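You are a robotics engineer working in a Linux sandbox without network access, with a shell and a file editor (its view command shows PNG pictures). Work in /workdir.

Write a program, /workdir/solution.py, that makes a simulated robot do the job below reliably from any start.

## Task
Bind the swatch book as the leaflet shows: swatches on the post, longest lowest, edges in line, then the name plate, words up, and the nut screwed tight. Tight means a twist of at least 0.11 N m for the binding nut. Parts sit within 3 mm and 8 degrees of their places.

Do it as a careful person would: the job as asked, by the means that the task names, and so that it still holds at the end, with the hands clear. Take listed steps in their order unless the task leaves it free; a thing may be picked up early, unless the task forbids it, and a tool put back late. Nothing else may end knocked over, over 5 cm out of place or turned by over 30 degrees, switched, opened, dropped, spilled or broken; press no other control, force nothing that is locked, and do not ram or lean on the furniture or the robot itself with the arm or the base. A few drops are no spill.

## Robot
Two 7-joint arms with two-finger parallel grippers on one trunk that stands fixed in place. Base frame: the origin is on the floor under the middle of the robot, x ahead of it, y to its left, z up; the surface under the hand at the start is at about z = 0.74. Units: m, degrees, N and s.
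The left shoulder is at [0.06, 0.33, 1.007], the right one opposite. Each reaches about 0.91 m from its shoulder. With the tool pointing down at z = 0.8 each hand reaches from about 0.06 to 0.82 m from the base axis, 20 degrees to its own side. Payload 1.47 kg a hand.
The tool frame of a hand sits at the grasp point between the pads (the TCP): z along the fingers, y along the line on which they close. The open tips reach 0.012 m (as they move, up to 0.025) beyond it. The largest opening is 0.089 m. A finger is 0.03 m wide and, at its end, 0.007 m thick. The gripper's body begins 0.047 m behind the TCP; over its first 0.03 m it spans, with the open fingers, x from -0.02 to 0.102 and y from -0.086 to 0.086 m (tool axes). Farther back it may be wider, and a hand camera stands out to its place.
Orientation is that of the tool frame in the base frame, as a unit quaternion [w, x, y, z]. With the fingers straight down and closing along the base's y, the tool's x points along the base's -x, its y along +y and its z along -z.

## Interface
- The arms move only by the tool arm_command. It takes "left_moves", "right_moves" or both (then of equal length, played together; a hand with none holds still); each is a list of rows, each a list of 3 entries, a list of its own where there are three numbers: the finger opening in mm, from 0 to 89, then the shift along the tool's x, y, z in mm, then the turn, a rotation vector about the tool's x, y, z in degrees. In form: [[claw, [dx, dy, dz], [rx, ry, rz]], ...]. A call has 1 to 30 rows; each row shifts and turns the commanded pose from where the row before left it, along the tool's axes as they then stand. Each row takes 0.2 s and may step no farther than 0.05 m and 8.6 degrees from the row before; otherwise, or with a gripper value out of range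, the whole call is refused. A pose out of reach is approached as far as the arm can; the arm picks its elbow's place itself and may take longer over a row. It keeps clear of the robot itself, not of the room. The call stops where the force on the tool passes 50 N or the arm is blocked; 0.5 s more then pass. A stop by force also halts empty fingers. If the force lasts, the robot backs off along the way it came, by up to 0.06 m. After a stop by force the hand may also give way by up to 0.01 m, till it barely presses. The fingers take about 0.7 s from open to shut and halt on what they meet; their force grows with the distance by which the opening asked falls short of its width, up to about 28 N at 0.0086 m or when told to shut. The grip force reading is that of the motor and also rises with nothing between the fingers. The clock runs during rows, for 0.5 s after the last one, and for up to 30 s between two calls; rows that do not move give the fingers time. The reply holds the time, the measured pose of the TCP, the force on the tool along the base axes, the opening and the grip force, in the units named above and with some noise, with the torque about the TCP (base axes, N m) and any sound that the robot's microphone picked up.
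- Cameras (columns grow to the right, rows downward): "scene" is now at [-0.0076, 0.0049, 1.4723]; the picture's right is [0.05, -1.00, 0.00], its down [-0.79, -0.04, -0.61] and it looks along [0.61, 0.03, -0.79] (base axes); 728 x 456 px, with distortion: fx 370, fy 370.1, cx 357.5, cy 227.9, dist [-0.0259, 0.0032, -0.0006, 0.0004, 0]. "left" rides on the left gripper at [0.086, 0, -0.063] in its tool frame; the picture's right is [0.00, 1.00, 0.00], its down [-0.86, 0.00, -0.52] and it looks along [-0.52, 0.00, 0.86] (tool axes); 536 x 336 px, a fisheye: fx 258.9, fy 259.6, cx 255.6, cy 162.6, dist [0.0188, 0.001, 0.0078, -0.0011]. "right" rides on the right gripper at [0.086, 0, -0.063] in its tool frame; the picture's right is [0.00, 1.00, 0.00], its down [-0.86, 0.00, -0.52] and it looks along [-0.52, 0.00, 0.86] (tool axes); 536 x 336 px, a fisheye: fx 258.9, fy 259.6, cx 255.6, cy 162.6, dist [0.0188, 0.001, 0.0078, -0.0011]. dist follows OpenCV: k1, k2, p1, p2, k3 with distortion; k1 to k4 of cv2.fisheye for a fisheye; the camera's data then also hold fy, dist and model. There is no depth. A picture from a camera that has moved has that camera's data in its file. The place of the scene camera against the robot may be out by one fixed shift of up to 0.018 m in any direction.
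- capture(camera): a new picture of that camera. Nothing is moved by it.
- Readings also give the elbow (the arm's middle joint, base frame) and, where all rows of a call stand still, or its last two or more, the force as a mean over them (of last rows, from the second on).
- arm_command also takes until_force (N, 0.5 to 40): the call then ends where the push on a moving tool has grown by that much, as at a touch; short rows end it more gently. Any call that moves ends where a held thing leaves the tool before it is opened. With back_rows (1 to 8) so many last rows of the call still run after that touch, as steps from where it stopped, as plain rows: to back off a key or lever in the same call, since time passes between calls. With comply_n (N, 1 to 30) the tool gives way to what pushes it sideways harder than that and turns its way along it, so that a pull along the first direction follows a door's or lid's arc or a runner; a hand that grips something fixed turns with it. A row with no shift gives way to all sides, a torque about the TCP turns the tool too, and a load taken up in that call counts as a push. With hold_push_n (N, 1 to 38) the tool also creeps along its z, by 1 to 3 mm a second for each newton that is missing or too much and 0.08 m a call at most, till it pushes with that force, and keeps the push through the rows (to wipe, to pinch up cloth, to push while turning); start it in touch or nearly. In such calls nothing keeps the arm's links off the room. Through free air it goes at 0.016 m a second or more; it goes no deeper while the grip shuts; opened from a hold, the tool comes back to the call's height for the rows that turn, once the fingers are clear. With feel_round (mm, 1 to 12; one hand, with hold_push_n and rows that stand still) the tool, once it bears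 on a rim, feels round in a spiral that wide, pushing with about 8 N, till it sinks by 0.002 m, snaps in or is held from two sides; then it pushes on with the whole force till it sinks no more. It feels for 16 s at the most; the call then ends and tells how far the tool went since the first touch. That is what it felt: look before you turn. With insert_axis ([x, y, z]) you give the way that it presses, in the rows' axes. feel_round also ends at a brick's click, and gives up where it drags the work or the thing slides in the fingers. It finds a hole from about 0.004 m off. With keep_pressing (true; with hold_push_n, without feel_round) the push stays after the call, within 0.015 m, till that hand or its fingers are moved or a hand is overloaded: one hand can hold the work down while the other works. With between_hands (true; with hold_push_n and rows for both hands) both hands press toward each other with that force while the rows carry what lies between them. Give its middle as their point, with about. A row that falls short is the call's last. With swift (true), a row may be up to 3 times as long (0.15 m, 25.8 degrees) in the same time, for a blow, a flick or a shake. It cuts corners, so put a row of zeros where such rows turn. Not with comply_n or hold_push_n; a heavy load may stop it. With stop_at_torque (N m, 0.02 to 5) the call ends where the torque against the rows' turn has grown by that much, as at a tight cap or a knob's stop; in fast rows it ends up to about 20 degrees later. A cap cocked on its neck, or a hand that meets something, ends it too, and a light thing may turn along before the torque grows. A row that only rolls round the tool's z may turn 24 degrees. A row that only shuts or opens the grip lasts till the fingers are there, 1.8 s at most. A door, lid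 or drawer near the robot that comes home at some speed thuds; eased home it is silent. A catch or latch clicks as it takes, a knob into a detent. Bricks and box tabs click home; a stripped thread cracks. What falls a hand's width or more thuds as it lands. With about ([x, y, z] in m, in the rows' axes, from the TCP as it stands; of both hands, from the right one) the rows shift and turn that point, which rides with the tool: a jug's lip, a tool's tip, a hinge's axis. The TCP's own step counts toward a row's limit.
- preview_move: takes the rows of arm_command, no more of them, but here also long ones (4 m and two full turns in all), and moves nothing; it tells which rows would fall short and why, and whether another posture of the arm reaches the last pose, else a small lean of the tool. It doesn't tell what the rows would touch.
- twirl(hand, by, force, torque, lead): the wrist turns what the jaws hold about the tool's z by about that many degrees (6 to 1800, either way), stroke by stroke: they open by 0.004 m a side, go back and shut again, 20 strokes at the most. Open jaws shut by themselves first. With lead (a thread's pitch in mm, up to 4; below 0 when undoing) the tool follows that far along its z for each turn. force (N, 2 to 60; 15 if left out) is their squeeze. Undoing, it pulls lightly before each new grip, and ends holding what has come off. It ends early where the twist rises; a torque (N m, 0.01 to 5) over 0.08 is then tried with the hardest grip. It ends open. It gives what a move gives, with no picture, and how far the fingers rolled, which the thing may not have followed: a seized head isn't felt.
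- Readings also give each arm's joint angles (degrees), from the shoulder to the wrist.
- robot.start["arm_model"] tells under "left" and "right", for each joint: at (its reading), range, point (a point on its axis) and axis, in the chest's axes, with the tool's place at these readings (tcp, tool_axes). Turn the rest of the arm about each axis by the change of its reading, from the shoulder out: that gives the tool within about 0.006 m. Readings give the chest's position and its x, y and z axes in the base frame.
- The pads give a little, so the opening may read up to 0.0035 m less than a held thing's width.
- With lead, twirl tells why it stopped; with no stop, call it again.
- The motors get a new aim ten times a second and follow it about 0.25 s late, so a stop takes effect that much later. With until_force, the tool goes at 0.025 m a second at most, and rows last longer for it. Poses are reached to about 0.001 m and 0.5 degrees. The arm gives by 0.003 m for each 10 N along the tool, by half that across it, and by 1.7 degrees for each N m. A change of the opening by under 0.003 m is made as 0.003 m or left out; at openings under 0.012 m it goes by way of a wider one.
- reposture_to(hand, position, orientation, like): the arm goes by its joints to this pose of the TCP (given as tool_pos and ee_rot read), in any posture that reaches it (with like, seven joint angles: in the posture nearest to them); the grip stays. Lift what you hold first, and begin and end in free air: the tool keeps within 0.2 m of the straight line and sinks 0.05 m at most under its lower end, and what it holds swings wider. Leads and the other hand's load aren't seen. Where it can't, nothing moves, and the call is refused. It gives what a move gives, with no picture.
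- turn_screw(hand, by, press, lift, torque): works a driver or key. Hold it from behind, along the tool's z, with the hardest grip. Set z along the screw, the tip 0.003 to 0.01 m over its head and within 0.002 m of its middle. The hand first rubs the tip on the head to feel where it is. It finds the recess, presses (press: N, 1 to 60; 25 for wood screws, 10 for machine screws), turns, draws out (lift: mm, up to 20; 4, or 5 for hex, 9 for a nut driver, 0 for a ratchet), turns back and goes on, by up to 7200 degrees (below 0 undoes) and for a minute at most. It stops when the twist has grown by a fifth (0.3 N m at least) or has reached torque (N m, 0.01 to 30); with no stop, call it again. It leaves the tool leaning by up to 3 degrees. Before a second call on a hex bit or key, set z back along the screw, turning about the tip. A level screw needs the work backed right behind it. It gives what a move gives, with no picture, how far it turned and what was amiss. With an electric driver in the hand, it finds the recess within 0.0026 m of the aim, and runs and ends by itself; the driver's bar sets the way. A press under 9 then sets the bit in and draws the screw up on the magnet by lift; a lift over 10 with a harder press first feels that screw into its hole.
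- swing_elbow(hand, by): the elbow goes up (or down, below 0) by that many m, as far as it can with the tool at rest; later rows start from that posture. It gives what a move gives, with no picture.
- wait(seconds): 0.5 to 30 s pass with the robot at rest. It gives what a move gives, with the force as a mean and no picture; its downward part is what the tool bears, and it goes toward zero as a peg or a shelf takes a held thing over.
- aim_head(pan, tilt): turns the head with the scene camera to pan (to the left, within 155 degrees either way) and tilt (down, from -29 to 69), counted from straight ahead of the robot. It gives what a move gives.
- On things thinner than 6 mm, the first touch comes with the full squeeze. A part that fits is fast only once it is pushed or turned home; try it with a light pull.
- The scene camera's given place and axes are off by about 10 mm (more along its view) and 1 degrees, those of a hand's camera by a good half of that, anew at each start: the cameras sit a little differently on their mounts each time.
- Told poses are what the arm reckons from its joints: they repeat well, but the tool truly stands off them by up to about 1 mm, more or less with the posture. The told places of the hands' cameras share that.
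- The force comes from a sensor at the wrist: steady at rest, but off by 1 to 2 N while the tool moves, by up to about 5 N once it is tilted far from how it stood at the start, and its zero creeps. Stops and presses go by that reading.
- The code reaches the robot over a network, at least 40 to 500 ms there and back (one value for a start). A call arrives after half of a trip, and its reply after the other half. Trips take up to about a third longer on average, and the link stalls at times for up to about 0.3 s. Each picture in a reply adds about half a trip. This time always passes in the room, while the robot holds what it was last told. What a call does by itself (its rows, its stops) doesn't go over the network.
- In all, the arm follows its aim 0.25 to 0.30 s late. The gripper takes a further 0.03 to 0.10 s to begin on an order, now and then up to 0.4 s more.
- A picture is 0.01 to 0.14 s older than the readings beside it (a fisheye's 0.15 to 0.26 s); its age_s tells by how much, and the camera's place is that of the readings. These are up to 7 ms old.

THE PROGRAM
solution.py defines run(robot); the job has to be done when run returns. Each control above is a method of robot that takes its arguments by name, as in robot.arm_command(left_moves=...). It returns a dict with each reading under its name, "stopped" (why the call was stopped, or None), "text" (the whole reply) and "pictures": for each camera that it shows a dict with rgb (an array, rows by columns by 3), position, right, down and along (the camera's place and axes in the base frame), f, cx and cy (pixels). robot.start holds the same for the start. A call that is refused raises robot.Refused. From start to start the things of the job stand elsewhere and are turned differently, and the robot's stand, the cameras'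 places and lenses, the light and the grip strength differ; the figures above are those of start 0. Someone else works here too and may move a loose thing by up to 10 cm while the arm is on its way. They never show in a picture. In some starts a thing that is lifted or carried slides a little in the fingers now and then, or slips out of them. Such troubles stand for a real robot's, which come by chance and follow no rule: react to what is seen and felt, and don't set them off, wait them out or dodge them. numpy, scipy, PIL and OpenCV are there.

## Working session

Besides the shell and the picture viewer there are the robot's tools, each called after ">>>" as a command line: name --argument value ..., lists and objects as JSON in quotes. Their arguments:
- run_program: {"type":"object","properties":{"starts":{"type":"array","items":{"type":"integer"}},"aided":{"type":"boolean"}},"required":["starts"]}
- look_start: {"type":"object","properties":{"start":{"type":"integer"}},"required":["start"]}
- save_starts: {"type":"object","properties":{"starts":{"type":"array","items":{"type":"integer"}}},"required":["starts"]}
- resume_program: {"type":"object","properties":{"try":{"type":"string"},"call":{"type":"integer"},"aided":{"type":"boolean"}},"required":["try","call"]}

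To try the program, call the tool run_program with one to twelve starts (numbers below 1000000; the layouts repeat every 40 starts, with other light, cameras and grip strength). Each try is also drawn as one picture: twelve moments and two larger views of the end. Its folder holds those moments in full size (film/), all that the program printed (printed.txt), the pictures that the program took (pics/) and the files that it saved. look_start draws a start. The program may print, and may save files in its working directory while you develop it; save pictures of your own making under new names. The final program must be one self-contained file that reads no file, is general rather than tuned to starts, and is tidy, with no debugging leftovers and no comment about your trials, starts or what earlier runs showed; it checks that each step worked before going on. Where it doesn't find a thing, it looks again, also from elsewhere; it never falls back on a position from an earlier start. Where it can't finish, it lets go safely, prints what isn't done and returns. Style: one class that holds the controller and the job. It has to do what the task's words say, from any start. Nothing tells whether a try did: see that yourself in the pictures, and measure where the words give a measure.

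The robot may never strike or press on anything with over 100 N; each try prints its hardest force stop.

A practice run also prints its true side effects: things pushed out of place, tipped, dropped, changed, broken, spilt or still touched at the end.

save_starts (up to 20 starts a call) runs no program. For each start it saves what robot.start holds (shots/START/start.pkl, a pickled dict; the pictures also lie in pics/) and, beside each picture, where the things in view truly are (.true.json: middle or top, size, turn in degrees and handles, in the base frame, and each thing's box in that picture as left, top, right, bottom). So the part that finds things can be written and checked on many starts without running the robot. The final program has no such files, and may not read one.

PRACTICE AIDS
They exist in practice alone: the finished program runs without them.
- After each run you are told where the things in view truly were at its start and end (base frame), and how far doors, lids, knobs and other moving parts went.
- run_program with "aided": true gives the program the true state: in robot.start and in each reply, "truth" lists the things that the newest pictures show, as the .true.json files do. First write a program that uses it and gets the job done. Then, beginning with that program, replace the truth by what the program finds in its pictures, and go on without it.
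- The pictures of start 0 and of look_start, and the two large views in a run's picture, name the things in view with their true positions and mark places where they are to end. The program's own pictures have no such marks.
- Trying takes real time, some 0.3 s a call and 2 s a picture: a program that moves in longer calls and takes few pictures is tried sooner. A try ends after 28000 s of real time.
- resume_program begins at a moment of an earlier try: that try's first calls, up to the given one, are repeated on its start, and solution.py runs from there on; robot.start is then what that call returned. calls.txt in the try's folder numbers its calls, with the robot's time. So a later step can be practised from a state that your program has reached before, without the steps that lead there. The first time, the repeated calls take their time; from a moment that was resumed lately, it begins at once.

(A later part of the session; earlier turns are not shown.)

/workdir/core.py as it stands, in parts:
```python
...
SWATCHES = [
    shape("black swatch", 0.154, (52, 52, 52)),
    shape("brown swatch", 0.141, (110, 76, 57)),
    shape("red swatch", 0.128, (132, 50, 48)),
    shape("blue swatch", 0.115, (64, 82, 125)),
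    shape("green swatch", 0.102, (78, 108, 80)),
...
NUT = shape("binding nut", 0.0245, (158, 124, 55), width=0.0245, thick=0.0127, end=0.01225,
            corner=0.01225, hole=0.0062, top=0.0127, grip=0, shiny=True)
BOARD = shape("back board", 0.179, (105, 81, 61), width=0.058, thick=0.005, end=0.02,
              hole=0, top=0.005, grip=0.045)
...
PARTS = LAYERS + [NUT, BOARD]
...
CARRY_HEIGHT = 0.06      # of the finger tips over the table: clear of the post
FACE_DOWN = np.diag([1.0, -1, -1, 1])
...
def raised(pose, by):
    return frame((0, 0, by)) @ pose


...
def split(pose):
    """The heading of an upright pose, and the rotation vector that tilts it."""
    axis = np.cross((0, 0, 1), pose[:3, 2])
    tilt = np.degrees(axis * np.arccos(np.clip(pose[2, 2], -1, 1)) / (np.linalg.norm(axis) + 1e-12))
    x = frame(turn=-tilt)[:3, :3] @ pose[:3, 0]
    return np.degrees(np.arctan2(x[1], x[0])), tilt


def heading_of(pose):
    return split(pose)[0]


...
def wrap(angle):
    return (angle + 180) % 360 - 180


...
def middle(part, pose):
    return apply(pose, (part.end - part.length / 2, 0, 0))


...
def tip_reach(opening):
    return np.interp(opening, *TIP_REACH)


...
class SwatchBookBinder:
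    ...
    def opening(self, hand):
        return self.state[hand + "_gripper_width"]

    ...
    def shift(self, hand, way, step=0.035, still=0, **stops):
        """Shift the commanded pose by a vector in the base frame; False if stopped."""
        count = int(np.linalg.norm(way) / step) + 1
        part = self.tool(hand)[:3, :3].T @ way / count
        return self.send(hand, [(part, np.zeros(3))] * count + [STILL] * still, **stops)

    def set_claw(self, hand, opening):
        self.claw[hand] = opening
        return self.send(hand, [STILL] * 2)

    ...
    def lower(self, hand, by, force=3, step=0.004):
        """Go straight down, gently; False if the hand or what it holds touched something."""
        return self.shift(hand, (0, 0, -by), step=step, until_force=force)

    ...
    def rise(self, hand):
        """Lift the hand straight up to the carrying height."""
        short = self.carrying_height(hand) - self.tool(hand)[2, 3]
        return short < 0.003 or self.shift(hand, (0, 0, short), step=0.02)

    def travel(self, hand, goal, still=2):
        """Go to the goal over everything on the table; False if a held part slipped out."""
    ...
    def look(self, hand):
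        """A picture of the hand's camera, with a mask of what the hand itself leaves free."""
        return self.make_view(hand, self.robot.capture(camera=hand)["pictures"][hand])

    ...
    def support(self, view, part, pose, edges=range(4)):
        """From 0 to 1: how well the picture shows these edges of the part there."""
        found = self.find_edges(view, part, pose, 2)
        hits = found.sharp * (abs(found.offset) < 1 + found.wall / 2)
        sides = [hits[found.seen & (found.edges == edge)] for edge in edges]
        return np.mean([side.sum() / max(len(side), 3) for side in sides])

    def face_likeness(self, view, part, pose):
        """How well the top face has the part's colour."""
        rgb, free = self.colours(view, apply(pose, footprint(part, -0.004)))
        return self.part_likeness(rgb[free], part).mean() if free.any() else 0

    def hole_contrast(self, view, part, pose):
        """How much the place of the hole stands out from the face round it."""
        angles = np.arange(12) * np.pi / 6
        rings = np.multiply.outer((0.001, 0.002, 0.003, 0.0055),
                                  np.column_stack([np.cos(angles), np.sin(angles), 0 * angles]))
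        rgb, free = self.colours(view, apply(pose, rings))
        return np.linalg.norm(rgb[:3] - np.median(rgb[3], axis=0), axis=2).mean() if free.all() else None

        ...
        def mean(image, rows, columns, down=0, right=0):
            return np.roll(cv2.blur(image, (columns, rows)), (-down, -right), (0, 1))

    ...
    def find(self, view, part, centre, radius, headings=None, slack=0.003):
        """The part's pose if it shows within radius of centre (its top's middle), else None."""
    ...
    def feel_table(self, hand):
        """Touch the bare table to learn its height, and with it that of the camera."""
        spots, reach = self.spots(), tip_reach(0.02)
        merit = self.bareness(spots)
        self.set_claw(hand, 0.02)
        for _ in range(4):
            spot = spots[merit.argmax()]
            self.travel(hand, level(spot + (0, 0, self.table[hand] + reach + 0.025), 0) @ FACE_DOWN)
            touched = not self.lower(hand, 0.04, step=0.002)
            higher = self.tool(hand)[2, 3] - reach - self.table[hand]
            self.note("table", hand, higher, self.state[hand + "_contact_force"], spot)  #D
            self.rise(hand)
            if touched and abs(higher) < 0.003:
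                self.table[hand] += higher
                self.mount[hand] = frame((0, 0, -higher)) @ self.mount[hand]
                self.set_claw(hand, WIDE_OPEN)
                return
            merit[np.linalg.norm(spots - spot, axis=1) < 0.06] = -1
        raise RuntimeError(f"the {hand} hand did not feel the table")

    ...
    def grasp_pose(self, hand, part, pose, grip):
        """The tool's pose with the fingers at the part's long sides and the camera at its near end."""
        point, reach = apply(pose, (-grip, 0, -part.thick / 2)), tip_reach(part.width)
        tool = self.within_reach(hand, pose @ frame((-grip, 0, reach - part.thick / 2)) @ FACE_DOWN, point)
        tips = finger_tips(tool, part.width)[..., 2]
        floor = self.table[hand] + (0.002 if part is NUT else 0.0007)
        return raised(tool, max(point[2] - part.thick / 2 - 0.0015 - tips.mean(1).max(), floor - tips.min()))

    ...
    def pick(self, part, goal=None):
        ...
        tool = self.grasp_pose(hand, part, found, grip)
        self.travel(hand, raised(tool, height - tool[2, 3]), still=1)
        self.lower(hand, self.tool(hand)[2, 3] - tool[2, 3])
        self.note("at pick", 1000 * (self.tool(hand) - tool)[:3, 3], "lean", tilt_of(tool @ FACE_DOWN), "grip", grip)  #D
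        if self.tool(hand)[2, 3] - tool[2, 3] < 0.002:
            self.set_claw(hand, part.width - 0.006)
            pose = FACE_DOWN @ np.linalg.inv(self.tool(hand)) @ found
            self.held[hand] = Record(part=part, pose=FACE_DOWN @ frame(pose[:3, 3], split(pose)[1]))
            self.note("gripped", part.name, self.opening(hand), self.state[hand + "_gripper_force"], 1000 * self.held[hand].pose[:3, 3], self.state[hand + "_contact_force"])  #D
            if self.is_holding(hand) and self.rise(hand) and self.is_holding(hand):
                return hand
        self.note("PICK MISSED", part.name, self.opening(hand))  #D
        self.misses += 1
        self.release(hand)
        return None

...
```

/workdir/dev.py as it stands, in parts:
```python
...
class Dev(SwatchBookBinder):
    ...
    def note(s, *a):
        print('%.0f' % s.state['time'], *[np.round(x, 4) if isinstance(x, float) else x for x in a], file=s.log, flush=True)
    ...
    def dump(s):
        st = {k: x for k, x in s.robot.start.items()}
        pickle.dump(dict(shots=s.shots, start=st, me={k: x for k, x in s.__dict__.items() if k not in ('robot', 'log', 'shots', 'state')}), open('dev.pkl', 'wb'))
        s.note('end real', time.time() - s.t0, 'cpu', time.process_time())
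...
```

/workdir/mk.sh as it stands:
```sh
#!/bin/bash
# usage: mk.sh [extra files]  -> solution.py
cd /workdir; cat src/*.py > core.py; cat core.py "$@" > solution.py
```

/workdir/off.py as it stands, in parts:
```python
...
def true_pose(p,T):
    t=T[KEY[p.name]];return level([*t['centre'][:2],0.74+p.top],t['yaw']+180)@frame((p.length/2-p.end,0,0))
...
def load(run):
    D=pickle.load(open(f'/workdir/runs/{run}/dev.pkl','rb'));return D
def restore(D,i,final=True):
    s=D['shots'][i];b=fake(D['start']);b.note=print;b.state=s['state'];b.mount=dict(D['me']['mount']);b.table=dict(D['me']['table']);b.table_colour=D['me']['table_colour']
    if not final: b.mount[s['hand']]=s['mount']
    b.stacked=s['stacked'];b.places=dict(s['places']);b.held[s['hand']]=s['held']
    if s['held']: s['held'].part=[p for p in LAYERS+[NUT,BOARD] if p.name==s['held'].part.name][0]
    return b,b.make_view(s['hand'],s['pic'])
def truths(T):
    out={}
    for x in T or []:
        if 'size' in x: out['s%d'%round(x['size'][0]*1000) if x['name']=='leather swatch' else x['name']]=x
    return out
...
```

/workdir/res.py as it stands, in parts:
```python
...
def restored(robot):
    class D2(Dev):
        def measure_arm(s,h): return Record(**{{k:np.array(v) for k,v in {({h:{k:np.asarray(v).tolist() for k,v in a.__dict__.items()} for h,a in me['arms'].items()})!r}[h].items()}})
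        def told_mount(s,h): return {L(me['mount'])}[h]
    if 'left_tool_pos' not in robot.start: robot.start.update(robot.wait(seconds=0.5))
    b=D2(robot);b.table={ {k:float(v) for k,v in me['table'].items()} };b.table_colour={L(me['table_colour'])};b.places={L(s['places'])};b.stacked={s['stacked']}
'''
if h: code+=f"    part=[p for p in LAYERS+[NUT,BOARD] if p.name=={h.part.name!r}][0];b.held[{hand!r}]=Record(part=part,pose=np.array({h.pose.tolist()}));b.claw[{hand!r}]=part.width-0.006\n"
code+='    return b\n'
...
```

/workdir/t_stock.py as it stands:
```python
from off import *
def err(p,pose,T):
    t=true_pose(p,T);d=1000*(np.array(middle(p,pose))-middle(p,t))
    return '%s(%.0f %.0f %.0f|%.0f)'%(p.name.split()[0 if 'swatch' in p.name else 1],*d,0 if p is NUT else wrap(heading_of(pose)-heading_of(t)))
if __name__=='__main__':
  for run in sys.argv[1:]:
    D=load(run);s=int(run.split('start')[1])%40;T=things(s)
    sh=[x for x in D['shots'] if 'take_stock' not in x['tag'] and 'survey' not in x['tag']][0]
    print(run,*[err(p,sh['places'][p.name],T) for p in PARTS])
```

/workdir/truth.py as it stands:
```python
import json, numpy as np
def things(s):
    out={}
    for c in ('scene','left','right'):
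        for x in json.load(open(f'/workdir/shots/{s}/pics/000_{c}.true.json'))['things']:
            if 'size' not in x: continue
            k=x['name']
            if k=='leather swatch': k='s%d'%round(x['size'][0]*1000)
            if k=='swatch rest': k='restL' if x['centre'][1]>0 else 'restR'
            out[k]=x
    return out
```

```bash
cd /workdir && cat runs/022_start32/dev.txt | cut -c1-200 | head -90; export OMP_NUM_THREADS=1 OPENBLAS_NUM_THREADS=1; python3 t_stock.py 022_start3 022_start18 022_start32
```

```text
0 reposture left [0.42 0.3  1.02] [-30.0, 22.2, 45.4, 92.9, -16.6, 71.7, -161.5]
5 look 0 left take_stock/survey/look_at j 12 10 8 92 -1 78 -70
10 look 1 left take_stock/survey/look_at j 7 15 6 110 -2 56 -76
14 look 2 left take_stock/survey/look_at j 16 24 -5 84 2 73 11
18 look 3 left take_stock/survey/look_at j 26 32 -18 86 10 64 96
21 look 4 left take_stock/survey/look_at j 31 -13 -18 122 -4 71 105
21 calibrated left 4 [-0.1 -0.   2.2 -1.4  0.7 -0.8] 0.1509 [ 0.09  0.76  0.06 -0.12  0.02 -0.54  0.82 -0.74  0.4  -0.94  0.09 -0.17  0.16 -0.17  0.15]
25 reposture right [ 0.45 -0.46  0.94] [58.6, -30.2, -69.2, 129.9, -31.1, 65.5, -113.4]
30 look 5 left take_stock/survey/look_at j 39 24 -13 76 5 80 116
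30 reposture right [ 0.42 -0.3   1.02] [-1.6, -9.7, -16.3, 131.7, -3.0, 57.7, -136.2]
35 reposture left [0.45 0.46 0.94] [15.6, -10.3, -32.4, 130.8, -6.6, 58.4, 77.0]
40 look 6 right take_stock/survey/look_at j 12 10 8 92 -1 78 -70 pronged buckle[660, 630, 762, 2, 0]
45 look 7 right take_stock/survey/look_at j 7 17 5 107 -2 56 -77 pronged buckle[660, 570, 762, -2, 0] pronged buckle[660, 630, 762, 2, 0]
49 look 8 right take_stock/survey/look_at j 16 26 -6 80 3 74 9 pronged buckle[660, 570, 762, -2, 0] pronged buckle[660, 630, 762, 2, 0]
53 look 9 right take_stock/survey/look_at j 26 34 -20 83 12 65 94 pronged buckle[660, 570, 762, -2, 0] pronged buckle[660, 630, 762, 2, 0]
56 look 10 right take_stock/survey/look_at j 32 -12 -20 120 -4 71 104 pronged buckle[660, 570, 762, -2, 0] pronged buckle[660, 630, 762, 2, 0]
56 calibrated right 4 [-0.3 -0.1  2.1 -0.3  0.5  0.8] 0.1338 [ 1.07 -0.53  0.17 -0.93  0.59 -0.43 -0.23  0.07  0.32 -0.09  0.23 -0.36  0.17 -0.34  0.2 ]
60 look 11 right take_stock/survey/look_at j 40 25 -16 76 6 80 115 pronged buckle[660, 570, 762, -2, 0] pronged buckle[660, 630, 762, 2, 0]
79 reposture right [ 0.45 -0.46  0.94] [21.8, -12.0, -38.7, 131.8, -8.5, 57.8, 78.1]
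90 stop left lower  the force on the tool changed by as much as was asked; the commanded  F [0.2, -0.3, 0.7] p [0.5201, -0.0145, 0.7659]
90 table left 0.0008 [0.2, -0.3, 0.7] [ 0.52 -0.01  0.  ]
106 stop right lower  the force on the tool changed by as much as was asked; the commanded  F [-0.1, 0.1, 0.4] p [0.5196, -0.0145, 0.7655]
106 table right 0.0004 [-0.1, 0.1, 0.4] [ 0.52 -0.01  0.  ]
109 margin -0.0592 0.022 -10 [ 0.61 -0.04  0.  ]
115 look 12 right pick/inspect/look_at j 24 52 7 47 -6 80 108 pronged buckle[660, 570, 762, -2, 0]
115 book [-0.96 -0.41  0.14] -79.3478 0.93731 [0.96]
121 at pick [ 0.37 -0.09  0.96] lean 0.0 grip 0.045
122 gripped back board 0.058 16.4 [44.82  0.15 17.83] [-0.1, 0.3, -0.1]
125 stop right rise  the held thing left the tool; the commanded pose is now the measured  F [-0.1, 0.2, 0.0] p [0.6856, -0.0325, 0.792]
125 PICK MISSED back board 0.0512
127 margin -0.0579 0.022 -10 [ 0.61 -0.04  0.  ]
131 look 13 right pick/inspect/look_at j 24 52 7 45 -6 82 108
131 book [ 0.71 -2.55  0.03] -78.8416 0.9491784 [0.97]
137 at pick [0.78 0.02 0.26] lean 0.0 grip 0.045
139 gripped back board 0.058 16.8 [44.89  0.72 17.76] [-0.2, 0.0, 0.2]
147 stop right lower  the force on the tool changed by as much as was asked; the commanded  F [-0.1, 0.1, -0.2] p [0.6099, 0.0053, 0.7629]
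152 look 14 right bring_book/inspect/look_at j 29 39 6 68 -4 73 124 back board[610, 31, 762, 91, 0] pronged buckle[660, 630, 762, 2, 0]
152 book [ 0.71 -0.11 -0.09] -89.2234 0.9297608 [0.97]
152 margin 0.022 0.022 0 [ 0.61 -0.04  0.  ]
160 look 15 right run/add/pick j -12 43 34 87 -27 58 -66 pronged buckle[660, 570, 762, -2, 0]
160 seen black swatch [0.31 0.33 0.44] 0.0617 1.0
164 at pick [ 0.13 -0.61 -0.22] lean 0.0 grip 0.025
166 gripped black swatch 0.0499 16.5 [25.61  0.12 18.73] [-0.3, 0.4, 0.2]
176 look 16 right run/add/thread j 33 46 2 74 -2 60 124 s154[607, 72, 803, 90, 0] pronged buckle[660, 630, 762, 2, 0]
176 held [25.4   0.52 18.82] [1.   1.   0.   1.   0.91]
176 post [-0.45 -0.15] 18.515242 0.7044 [78.64 61.78 26.06]
181 hover [-0.2   0.15  4.85]
183 through 3.9516 [ 0.1   0.25 -1.05] [0.1, 0.1, -0.3]
186 down -0.6472 [0.0, 0.1, 0.2]
190 look 17 right add/inspect/look_at j 32 39 1 67 -1 74 122 s154[610, 21, 746, 91, 0] pronged buckle[660, 570, 762, -2, 0] pronged buckle[660, 630, 762, 2, 0]
190 BOOK NOT FOUND
199 look 18 left inspect/locate/look_at j 11 30 21 76 -11 76 122
202 look 19 left inspect/locate/look_at j 8 40 18 59 -12 82 114
205 look 20 left inspect/locate/look_at j 0 3 25 112 -1 66 116
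213 look 21 right inspect/locate/look_at j 19 39 -2 59 1 82 107 pronged buckle[660, 570, 762, -2, 0] pronged buckle[660, 630, 762, 2, 0]
216 look 22 right inspect/locate/look_at j 25 2 0 112 0 66 115 pronged buckle[660, 570, 762, -2, 0] pronged buckle[660, 630, 762, 2, 0]
220 look 23 left inspect/locate/look_at j -5 30 7 74 -4 76 92 pronged buckle[660, 570, 762, -2, 0] pronged buckle[750, 570, 762, 3, 0]
223 look 24 left inspect/locate/look_at j -7 -6 7 121 1 65 89 pronged buckle[660, 570, 762, -2, 0] pronged buckle[660, 630, 762, 2, 0]
226 look 25 right inspect/locate/look_at j 7 30 -10 74 5 76 88
229 look 26 right inspect/locate/look_at j 10 -6 -10 121 -1 64 92
234 look 27 left inspect/locate/look_at j 12 36 24 77 -15 70 37
236 look 28 left inspect/locate/look_at j 8 45 22 62 -15 76 27
239 look 29 left inspect/locate/look_at j 2 9 27 114 -5 57 31
247 look 30 right inspect/locate/look_at j 17 43 5 62 -4 74 22 pronged buckle[660, 570, 762, -2, 0] pronged buckle[660, 630, 762, 2, 0]
250 look 31 right inspect/locate/look_at j 19 9 8 115 -1 57 28 pronged buckle[660, 570, 762, -2, 0] pronged buckle[660, 630, 762, 2, 0]
254 look 32 left inspect/locate/look_at j -6 34 12 79 -8 68 7 pronged buckle[660, 570, 762, -2, 0] pronged buckle[750, 570, 762, 3, 0]
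257 look 33 left inspect/locate/look_at j -10 -1 14 126 0 55 3 pronged buckle[660, 570, 762, -2, 0] pronged buckle[660, 630, 762, 2, 0]
261 look 34 right inspect/locate/look_at j 3 33 0 79 0 68 3
264 look 35 right inspect/locate/look_at j 4 -1 0 127 0 55 4
270 end real 279.7777 cpu 34.9159
022_start3 black(-4 2 4|-0) brown(-1 -0 -0|0) red(-1 0 2|-0) blue(-1 -0 0|-0) green(-0 -1 1|-0) orange(-1 -1 -1|0) tan(-1 -1 -0|0) white(-1 -1 1|0) plate(-0 -0 1|-1) nut(-0 -1 1|0) board(-1 -3 0|-1)
022_start18 black(4 38 2|-179) brown(108 -195 8|-4) red(1 6 0|0) blue(-0 1 -0|0) green(0 1 0|0) orange(0 0 0|0) tan(-0 1 -0|0) white(0 0 1|0) plate(-0 1 -1|1) nut(-0 0 -0|0) board(-2 3 0|1)
022_start32 black(-0 -1 0|-0) brown(41 -435 2|-177) red(-0 0 0|-0) blue(1 2 -0|-0) green(0 1 -0|0) orange(1 -1 -0|-0) tan(1 1 -0|-0) white(0 -0 1|0) plate(-1 -0 -0|1) nut(1 1 1|0) board(1 0 0|1)
```

View /workdir/start0/pics/000_scene.png

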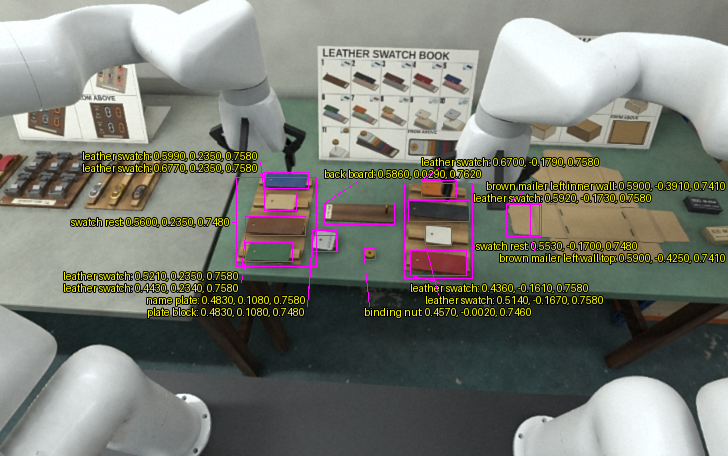

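```bash
cd /workdir && export OMP_NUM_THREADS=1 OPENBLAS_NUM_THREADS=1 && python3 - <<'E'
import re
s=open('res.py').read()
s=s.replace("""b.stacked={s['stacked']}
'''""","""b.stacked={s['stacked']}
    b.fixtures=[np.array(f) for f in {[f.tolist() for f in me['fixtures']]}];b.area=np.array({None if me['area'] is None else me['area'].tolist()});b.book_place=b.places[BOARD.name] if {me['book_place'] is not None} else None
'''""")
open('res.py','w').write(s)
E
cat > r4.py <<'E'
def run(robot):
    b = restored(robot)
    try:
        hand='right'
        for part in (SWATCHES[0], SWATCHES[2], SWATCHES[7]):
            for depth in (None, 0.006, 0.005, 0.004, 0.003, 0.002, 0.001):
                pose=b.places[part.name]
                b.set_claw(hand, part.width + 0.014)
                tool = b.grasp_pose(hand, part, pose, 0.025)
                height = b.table[hand] + CARRY_HEIGHT + 0.025
                b.travel(hand, raised(tool, height - tool[2, 3]), still=3)
                view = b.look(hand)
                found = b.find(view, part, middle(part, pose), 0.02, heading_of(pose) + np.arange(-8, 9, 4))
                if found is None: b.note('lost'); break
                b.places[part.name]=found
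                tool = b.grasp_pose(hand, part, found, 0.025)
                if depth is None:
                    b.set_claw(hand,0.02)
                    b.travel(hand, raised(tool, height - tool[2, 3]), still=1)
                    b.shift(hand,(0,0,-0.025))
                    b.lower(hand,0.03,step=0.001,force=2)
                    top=b.tool(hand)[2,3]-tip_reach(0.02)
                    b.note('TOP',part.name,1000*top,'seen',1000*found[2,3],'table',1000*b.table[hand],b.state[hand+'_contact_force'],'tilt',split(b.tool(hand)@FACE_DOWN))
                    b.rise(hand); continue
                tool[2,3]=top+tip_reach(0.05)-depth
                b.travel(hand, raised(tool, height - tool[2, 3]), still=1)
                b.lower(hand, b.tool(hand)[2, 3] - tool[2, 3])
                e=1000*(b.tool(hand)-tool)[:3,3]
                b.set_claw(hand, part.width - 0.006)
                b.note('DEPTH',part.name,depth,e,'seen z',1000*found[2,3],'w',b.opening(hand),b.state[hand+'_gripper_force'],b.state[hand+'_contact_force'],'tilt',split(b.tool(hand)@FACE_DOWN))
                b.look(hand)
                b.set_claw(hand, part.width + 0.014); b.rise(hand)
    finally:
        b.dump()
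E
python3 res.py 022_start3 16 r4.py; sed -n 1,5p runs/022_start3/calls.txt
```

```text
call 81 hand right run/add/pick stacked 0
1 2.4 s reposture_to
2 9.4 s arm_command
3 12.0 s arm_command
4 14.8 s arm_command
5 15.3 s capture
```

>>> resume_program --try "022_start3" --call 81 --aided true

```text
start 3: the program ran to its end; ended at 510 s after 186 calls; force stops 0; side effects: none; picture: runs/023_start3/film.png
truly, at the start (base frame, m): back board middle [0.703, 0.104, 0.762], turned 169.0 degrees; leather swatch middle [0.695, -0.112, 0.758], turned -109.0 degrees; leather swatch middle [0.573, 0.295, 0.758], turned -92.0 degrees; leather swatch middle [0.547, -0.062, 0.758], turned -109.0 degrees; leather swatch middle [0.729, 0.29, 0.758], turned -92.0 degrees; leather swatch middle [0.495, 0.298, 0.758], turned -92.0 degrees; leather swatch middle [0.769, -0.137, 0.758], turned -109.0 degrees; leather swatch middle [0.651, 0.293, 0.758], turned -92.0 degrees; leather swatch middle [0.621, -0.087, 0.758], turned -109.0 degrees; name plate middle [0.565, 0.155, 0.758], turned -94.0 degrees; binding nut middle [0.476, 0.145, 0.746], turned 111.0 degrees; plate block middle [0.565, 0.155, 0.748], turned -94.0 degrees; swatch rest middle [0.612, 0.294, 0.748], turned -92.0 degrees; swatch rest middle [0.658, -0.1, 0.748], turned -109.0 degrees
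truly, at the end (base frame, m): back board middle [0.559, 0.072, 0.762], turned 165.0 degrees; leather swatch middle [0.706, -0.116, 0.758], turned -114.0 degrees; leather swatch middle [0.573, 0.295, 0.758], turned -92.0 degrees; leather swatch middle [0.552, -0.063, 0.758], turned -111.0 degrees; leather swatch middle [0.729, 0.29, 0.758], turned -92.0 degrees; leather swatch middle [0.495, 0.298, 0.758], turned -92.0 degrees; leather swatch middle [0.769, -0.137, 0.758], turned -109.0 degrees; leather swatch middle [0.651, 0.293, 0.758], turned -92.0 degrees; leather swatch middle [0.628, -0.088, 0.758], turned -110.0 degrees; name plate middle [0.565, 0.155, 0.758], turned -94.0 degrees; binding nut middle [0.476, 0.145, 0.746], turned 111.0 degrees; swatch rest middle [0.658, -0.1, 0.748], turned -109.0 degrees; brown mailer left inner wall middle [0.64, -0.341, 0.741], turned to 0.0 degrees (shut 90.0, open 0.0); plate block middle [0.565, 0.155, 0.748], turned -94.0 degrees; brown mailer left wall top middle [0.64, -0.375, 0.741], turned to 0.0 degrees (shut 90.0, open 0.0); swatch rest middle [0.612, 0.294, 0.748], turned -92.0 degrees
truly, parts that move: brown mailer left front ear turns from 90 (shut) to 0 (open) degrees: -0 at the start, -0 to -0 on the way, -0 at the end; brown mailer front wall turns from 90 (shut) to 0 (open) degrees: 0 at the start, 0 to 0 on the way, 0 at the end; brown mailer left wall top turns from 90 (shut) to 0 (open) degrees: 0 at the start, 0 to 0 on the way, 0 at the end; brown mailer left outer wall turns from 90 (shut) to 0 (open) degrees: -0 at the start, -0 to -0 on the way, -0 at the end; brown mailer left inner wall turns from 90 (shut) to 0 (open) degrees: 0 at the start, 0 to 0 on the way, 0 at the end; brown mailer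 right front ear turns from 90 (shut) to 0 (open) degrees: -0 at the start, -0 to -0 on the way, -0 at the end
```

```bash
cd /workdir && grep -v "^[0-9]* look\|stop" runs/023_start3/dev.txt | cut -c1-220
```

```text
215 TOP black swatch 758.2043 seen 759.323 table 739.1043 [-0.3, -0.1, 0.9] tilt (np.float64(70.78221502588374), array([ 0.19,  0.13, -0.  ]))
228 DEPTH black swatch 0.006 [ 0.37 -0.5  -0.1 ] seen z 759.2076 w 0.0497 16.5 [0.3, 0.0, 1.7] tilt (np.float64(70.78221502588373), array([ 0.16, -0.03,  0.  ]))
243 DEPTH black swatch 0.005 [ 0.   -0.16  0.4 ] seen z 759.2153 w 0.0497 16.9 [-0.3, 0.5, 0.7] tilt (np.float64(70.78221502588373), array([ 0.16, -0.03,  0.  ]))
258 DEPTH black swatch 0.004 [-0.17  0.47 -0.2 ] seen z 759.5027 w 0.0497 16.8 [0.0, -0.1, 0.8] tilt (np.float64(70.78221502588373), array([ 0.16, -0.03,  0.  ]))
272 DEPTH black swatch 0.003 [ 0.21 -0.28  0.6 ] seen z 759.2997 w 0.044 0.3 [-0.1, -0.5, 0.1] tilt (np.float64(71.28840030065366), array([-0.29,  0.21,  0.  ]))
286 DEPTH black swatch 0.002 [ 0.06 -0.    0.1 ] seen z 759.5054 w 0.044 0.1 [-0.3, 0.0, -0.1] tilt (np.float64(68.39728722492103), array([-0.09, -0.06,  0.  ]))
300 DEPTH black swatch 0.001 [-0.37 -0.05  0.2 ] seen z 759.302 w 0.044 0.1 [0.0, 0.1, 0.3] tilt (np.float64(67.31654373827308), array([ 0.22,  0.29, -0.  ]))
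318 TOP red swatch 758.8043 seen 759.9123 table 739.1043 [-0.1, -0.4, 0.4] tilt (np.float64(71.03539572539431), array([ 0.07, -0.09,  0.  ]))
330 DEPTH red swatch 0.006 [-0.7  -0.11 -0.  ] seen z 759.9189 w 0.0497 16.0 [-0.3, -0.3, 0.6] tilt (np.float64(71.44826961533782), array([ 0.07, -0.09,  0.  ]))
345 DEPTH red swatch 0.005 [-0.33  0.24  0.7 ] seen z 760.2523 w 0.0497 16.6 [0.2, -0.3, 0.5] tilt (np.float64(71.70109623019219), array([-0.19, -0.13,  0.  ]))
360 DEPTH red swatch 0.004 [-0.24  0.2  -0.6 ] seen z 759.9584 w 0.0497 16.4 [-0.3, 0.4, 0.5] tilt (np.float64(72.02105080439868), array([ 0.35,  0.11, -0.  ]))
374 DEPTH red swatch 0.003 [ 0.33  0.5  -0.9 ] seen z 759.9305 w 0.0497 16.5 [-0.2, -0.2, 0.7] tilt (np.float64(72.50151165589568), array([ 0.28,  0.2 , -0.  ]))
389 DEPTH red swatch 0.002 [0.39 0.24 0.3 ] seen z 760.1306 w 0.044 0.0 [0.3, 0.1, 0.8] tilt (np.float64(72.50151165589568), array([ 0.25,  0.04, -0.  ]))
403 DEPTH red swatch 0.001 [ 0.19  0.16 -0.9 ] seen z 760.0674 w 0.044 0.0 [0.0, 0.2, 0.6] tilt (np.float64(71.03539572539432), array([ 0.25,  0.04, -0.  ]))
420 TOP white swatch 758.7043 seen 760.1088 table 739.1043 [-0.3, 0.4, 0.9] tilt (np.float64(71.44826961533782), array([-0.32,  0.05,  0.  ]))
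433 DEPTH white swatch 0.006 [-0.05 -0.37 -1.  ] seen z 760.321 w 0.05 17.0 [-0.5, 0.1, 0.1] tilt (np.float64(71.44826961533782), array([ 0.09,  0.07, -0.  ]))
448 DEPTH white swatch 0.005 [-0.13 -0.06 -0.5 ] seen z 760.6271 w 0.05 16.6 [0.0, 0.2, 0.4] tilt (np.float64(70.87560292335877), array([-0.35, -0.11,  0.  ]))
462 DEPTH white swatch 0.004 [ 0.62  0.72 -0.5 ] seen z 760.3545 w 0.05 16.2 [-0.2, -0.1, 0.2] tilt (np.float64(70.78221502588374), array([ 0.07, -0.09,  0.  ]))
477 DEPTH white swatch 0.003 [ 0.15 -0.09 -0.1 ] seen z 760.5488 w 0.05 16.7 [-0.1, 0.7, 0.3] tilt (np.float64(70.30307928837715), array([ 0.09,  0.07, -0.  ]))
492 DEPTH white swatch 0.002 [ 0.56 -0.4  -0.1 ] seen z 760.4865 w 0.0443 0.0 [-0.4, 0.1, 0.3] tilt (np.float64(70.30307928837715), array([ 0.03,  0.16, -0.  ]))
506 DEPTH white swatch 0.001 [ 0.63 -0.06 -0.7 ] seen z 760.2846 w 0.0443 0.1 [-0.5, 0.0, 0.3] tilt (np.float64(70.30307928837715), array([ 0.08, -0.51,  0.  ]))
509 end real 259.9008 cpu 2.7773
```

```bash
cd /workdir && export OMP_NUM_THREADS=1 OPENBLAS_NUM_THREADS=1 && grep "look" runs/023_start3/dev.txt | cut -c1-200 | sed 's/pronged[^]]*]//g' | awk '{print $1,$3,$14,$15,$16,$17,$18,$19}' | head -40; cat mont.py; python3 - <<'E'
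from off import *
D=pickle.load(open('runs/023_start3/dev.pkl','rb'))
ims=[]
for i in (15,21,23,25):
    im=D['shots'][i]['pic']['rgb'][...,::-1][120:336,130:400]
    ims.append(cv2.resize(im,None,fx=2.4,fy=2.4,interpolation=cv2.INTER_CUBIC))
cv2.imwrite('v/a.png',np.vstack([np.hstack(ims[:2]),np.hstack(ims[2:])]))
for i in range(13,26):
    T=truths(D['shots'][i]['truth']);print(i,T.get('s128',{}).get('centre'),T.get('s128',{}).get('yaw'),T.get('s128',{}).get('tilt'))
E
```

```text
205 0      
220 1      
228 2      
236 3      
243 4      
250 5      
258 6      
265 7      
272 8 s154[700, -115, 761, -109, 15] 
279 9 s154[703, -115, 758, -111, 0] 
286 10 s154[705, -116, 759, -112, 6] 
293 11 s154[705, -116, 758, -113, 0] 
300 12      
308 13      
323 14      
330 15      
337 16      
345 17      
352 18      
360 19      
367 20      
374 21      
382 22      
389 23 s128[549, -63, 763, -109, 22] 
396 24 s128[550, -62, 758, -110, 0] 
403 25 s128[552, -63, 760, -110, 11] 
410 26 s128[552, -63, 758, -111, 0] 
425 27      
433 28      
440 29      
448 30      
455 31      
462 32      
469 33      
477 34      
484 35      
492 36 s63[625, -87, 761, -111, 12] 
498 37 s63[625, -88, 758, -110, 0] 
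506 38 s63[628, -88, 759, -110, 7] 
import sys,cv2,numpy as np
def mont(files,out,cols=2,scale=1.5):
    ims=[cv2.imread(f) if isinstance(f,str) else f for f in files]
    ims=[cv2.resize(i,None,fx=scale,fy=scale,interpolation=cv2.INTER_CUBIC) for i in ims]
    h=max(i.shape[0] for i in ims);w=max(i.shape[1] for i in ims)
    rows=(len(ims)+cols-1)//cols
    M=np.zeros((rows*h,cols*w,3),np.uint8)
    for k,i in enumerate(ims):
        M[k//cols*h:k//cols*h+i.shape[0],k%cols*w:k%cols*w+i.shape[1]]=i
    cv2.imwrite(out,M)
if __name__=='__main__':
    mont(sys.argv[4:],sys.argv[1],int(sys.argv[2]),float(sys.argv[3]))
13 [0.547, -0.062, 0.758] -109.0 0
14 [0.547, -0.062, 0.758] -109.0 0
15 [0.547, -0.062, 0.759] -108.0 0
16 [0.547, -0.062, 0.758] -108.0 0
17 [0.546, -0.062, 0.759] -108.0 1
18 [0.546, -0.062, 0.758] -108.0 0
19 [0.546, -0.061, 0.759] -108.0 0
20 [0.546, -0.061, 0.758] -108.0 0
21 [0.545, -0.061, 0.759] -107.0 1
22 [0.546, -0.061, 0.758] -108.0 0
23 [0.549, -0.063, 0.763] -109.0 22
24 [0.55, -0.062, 0.758] -110.0 0
25 [0.552, -0.063, 0.76] -110.0 11
```

View /workdir/v/a.png

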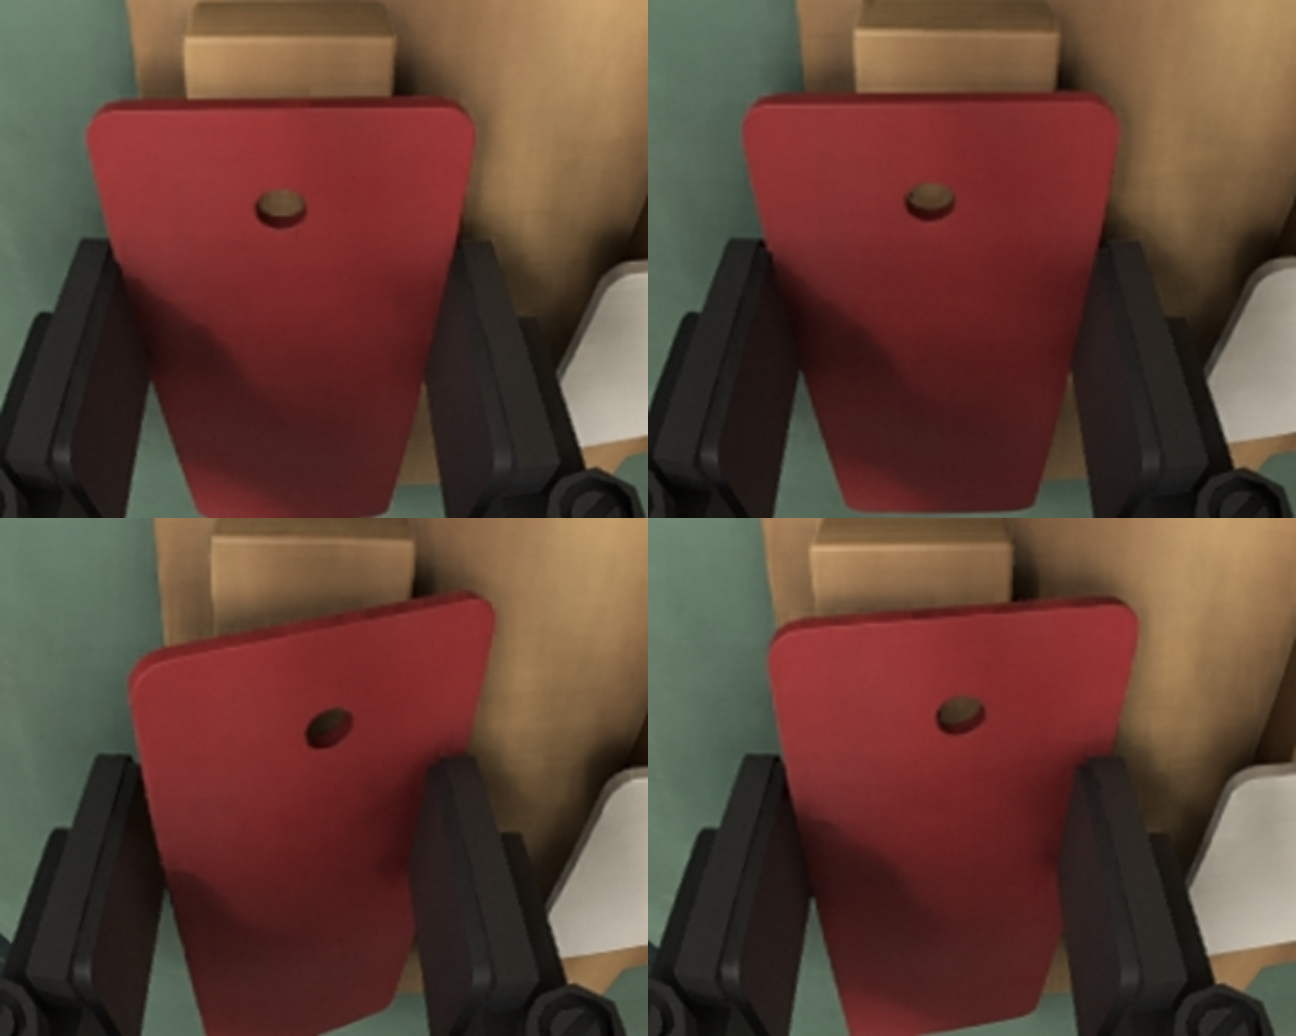

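```bash
cd /workdir && export OMP_NUM_THREADS=1 OPENBLAS_NUM_THREADS=1 && cat > t_votes.py <<'E'
from off import *
import time
for run in sys.argv[1:]:
    D=load(run);s=int(run.split('start')[1])%40;T=things(s)
    idx=[i for i,x in enumerate(D['shots']) if 'survey' in x['tag']]
    t0=time.time()
    for p in PARTS:
        out=[]
        for i in idx:
            b,v=restore(D,i)
            pose=b.find(v,p,np.array([0.58,0,b.table[v.hand]+p.top]),0.38)
            if pose is None: continue
            t=true_pose(p,T);d=1000*np.linalg.norm((np.array(middle(p,pose))-middle(p,t))[:2]);flip=p is not NUT and abs(wrap(heading_of(pose)-heading_of(t)))>20
            sup=[b.support(v,p,pose,[e]) for e in range(4)]
            out.append('%s%d:%.0f%s(%.0f,%.0f,%.0f,h%.0f)'%('XX' if d>12 else '',i,d,'F' if flip else '',100*np.mean(sup),100*min(sup),100*b.face_likeness(v,p,pose),b.hole_contrast(v,p,pose) or -1))
        print(run,p.name[:7],*out)
    print(time.time()-t0)
E
python3 t_votes.py 022_start3 022_start18 022_start32
```

```text
022_start3 black s 2:1(91,67,81,h36) 3:5(75,0,70,h10) 5:1(100,100,78,h80) 6:2(96,83,82,h91) 7:1(100,100,89,h44) 8:2(100,100,80,h22) 9:2(99,94,69,h34) 10:1(100,100,79,h77)
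022_start3 brown s 0:1(99,96,77,h22) 1:1(83,44,82,h29) 2:1(99,94,87,h48) 3:1(98,94,87,h29) 4:3(99,94,85,h49) 8:4(100,100,60,h41) XX9:259F(73,0,28,h21) 10:4(100,100,78,h17) 11:3(100,100,72,h21)
022_start3 red swa 2:1(100,100,70,h35) 3:1(74,0,71,h35) 4:2(100,100,58,h22) 5:1(100,100,78,h57) 8:2(100,100,52,h44) 9:2(93,76,26,h60) 11:1(100,100,28,h47)
022_start3 blue sw 0:2(99,94,54,h57) 1:1(97,88,74,h81) 3:1(100,100,71,h68) 4:1(100,100,72,h69) 10:9(100,100,53,h28) 11:5(100,100,63,h29)
022_start3 green s 0:1(98,91,46,h47) 1:1(94,88,63,h48) 2:1(100,100,83,h62) 3:1(98,94,81,h59) 4:1(87,47,84,h26) 8:3(98,94,76,h43) 10:4(100,100,64,h31) 11:7(99,97,66,h19)
022_start3 orange  6:2(100,100,79,h54) 7:1(100,100,85,h114) 8:2(100,100,54,h97) 9:2(100,100,53,h114) 10:1(100,100,73,h55)
022_start3 tan swa 0:0(100,100,92,h68) 1:1(100,100,88,h139) 2:1(100,100,89,h121) 3:1(100,100,82,h115) 4:1(100,100,85,h61) 10:6(94,76,90,h60) 11:4(100,100,87,h69)
022_start3 white s 2:0(100,100,85,h132) 4:3(100,100,84,h53) 5:1(100,100,86,h95) 6:2(100,100,82,h200) 7:1(100,100,84,h196) 8:1(100,100,86,h209) 9:2(100,100,87,h240) 10:1(100,100,81,h136) 11:1(100,100,87,h201)
022_start3 name pl 0:0(100,100,93,h225) 2:1(100,100,90,h138) 4:1(100,100,81,h62) 8:2(100,100,93,h174) 10:2(100,100,95,h116) 11:2(100,100,90,h204)
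022_start3 binding 0:1(100,100,65,h185) 4:1(100,100,70,h69) 10:1(100,100,36,h122) 11:2(100,100,30,h177)
022_start3 back bo 0:1(99,95,76,h47) 5:1(99,97,72,h55) 9:3(98,93,44,h72) 10:0(98,92,70,h57) 11:0(100,100,65,h61)
96.36313962936401
022_start18 black s XX3:38F(73,0,63,h-1) 5:2(100,100,74,h62) 6:1(97,86,82,h41) 7:1(100,100,74,h35) 8:1(94,87,77,h26) 9:1(86,56,80,h24) 10:1(100,100,81,h54)
022_start18 brown s 0:0(87,53,24,h27) 1:1(99,96,46,h25) 2:1(84,40,27,h9) XX3:223(72,6,63,h29) 4:1(100,99,74,h40) XX9:136F(72,0,25,h10) 10:2(98,94,59,h21) 11:1(89,74,48,h17)
022_start18 red swa 2:4(100,100,66,h23) 3:6(74,0,60,h6) 4:4(100,100,62,h8) 5:3(100,100,66,h38) 6:1(99,98,38,h25) 7:1(100,100,57,h39) 8:1(100,100,57,h40) 9:1(100,100,34,h47) 11:11(70,0,27,h2)
022_start18 blue sw 0:2(100,100,86,h46) 1:2(99,94,84,h46) 3:1(100,100,82,h64) 4:1(100,100,82,h48) 11:1(100,100,86,h18)
022_start18 green s 0:1(91,73,29,h28) 1:1(90,63,37,h46) 2:1(93,81,60,h50) 3:1(74,0,68,h41) 4:1(99,94,67,h31) 8:2(100,100,54,h42) 10:1(95,88,61,h11) 11:1(100,100,52,h21)
022_start18 orange  5:1(100,100,53,h21) 6:0(100,100,49,h35) 7:0(100,100,69,h82) 9:0(100,100,25,h86) 10:0(100,100,46,h48)
022_start18 tan swa 0:2(100,100,74,h47) 1:1(100,100,79,h86) 2:1(100,100,60,h93) 3:1(100,100,78,h121) 4:1(100,100,82,h62) 10:2(94,76,80,h46) 11:1(100,100,76,h83)
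022_start18 white s 2:2(100,100,85,h75) 4:0(100,100,87,h50) 5:2(100,100,81,h73) 6:0(100,100,80,h141) 7:0(100,100,75,h158) 8:0(100,100,80,h167) 9:0(100,100,76,h163) 10:0(100,100,82,h112)
022_start18 name pl 0:1(100,100,88,h217) 2:2(100,100,84,h71) 4:2(100,100,84,h38) 5:1(100,100,89,h175) 8:1(100,100,86,h163) 10:1(100,100,90,h131) 11:0(100,100,88,h232)
022_start18 binding 0:1(100,100,46,h153) 1:1(100,100,71,h150) 2:1(100,100,59,h159) 3:0(100,100,62,h83) 4:1(100,100,54,h63) 8:1(100,100,27,h182) 9:2(97,88,25,h78) 10:2(97,88,33,h72) 11:1(100,100,51,h91)
022_start18 back bo 3:2(95,79,71,h23) 9:1(99,99,53,h61) 11:4(86,52,56,h43)
92.12016177177429
022_start32 black s 4:1(100,100,77,h17) 5:1(99,94,82,h56) 6:1(99,94,89,h89) 7:1(100,100,89,h41) 8:1(95,80,89,h17) 9:1(92,67,83,h27) 10:2(94,86,88,h77)
022_start32 brown s 0:2(96,82,46,h38) 1:1(95,81,48,h42) 2:1(96,87,67,h19) 3:1(97,87,67,h26) 4:3(89,59,78,h5) XX7:437F(73,9,24,h8) 10:2(96,87,67,h20) 11:1(97,88,65,h19)
022_start32 red swa 2:5(100,100,34,h17) 4:1(100,100,63,h13) 5:0(100,100,63,h25) 6:1(100,100,55,h55) 7:0(99,98,41,h49) 8:1(100,100,58,h43) 9:0(100,100,57,h69) 10:1(100,100,17,h46)
022_start32 blue sw 0:2(100,100,76,h64) 1:1(100,100,74,h51) 2:2(75,0,54,h47) 3:2(100,100,70,h49) 4:2(100,100,73,h59) 11:2(100,100,72,h29)
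022_start32 green s 0:1(89,60,83,h56) 1:1(93,73,87,h44) 2:1(100,100,87,h47) 4:1(83,31,93,h24) 8:1(99,94,82,h45) 10:1(87,56,80,h14) 11:3(96,87,82,h39)
022_start32 orange  5:2(100,100,72,h41) 6:0(100,100,77,h37) 7:1(100,100,85,h99) 9:0(100,100,59,h108) 10:1(100,100,72,h49)
022_start32 tan swa 0:2(99,98,85,h56) 1:1(100,100,79,h114) 2:1(99,98,78,h108) 3:1(100,100,71,h91) 4:1(100,100,81,h65) 10:1(93,71,89,h44) 11:0(100,100,87,h79)
022_start32 white s 2:3(100,100,91,h116) 4:1(100,100,91,h33) 5:1(100,100,89,h81) 6:0(100,100,92,h101) 7:1(100,100,88,h166) 8:1(100,100,90,h165) 9:1(100,100,90,h208) 10:1(100,100,91,h109)
022_start32 name pl 2:2(100,100,96,h166) 4:1(100,100,89,h78) 5:1(100,100,96,h201) 8:1(100,100,96,h169) 10:1(100,100,97,h115) 11:1(100,100,90,h251)
022_start32 binding 3:1(100,100,39,h38) 5:1(100,100,66,h76) 6:1(100,100,77,h121) 10:1(100,100,58,h70) 11:0(100,100,76,h112)
022_start32 back bo 2:1(97,90,83,h40) 3:1(97,95,65,h37) 5:0(95,79,84,h44) 8:2(95,88,40,h95) 9:5(100,98,66,h53) 11:2(92,70,80,h53)
96.21111512184143
```

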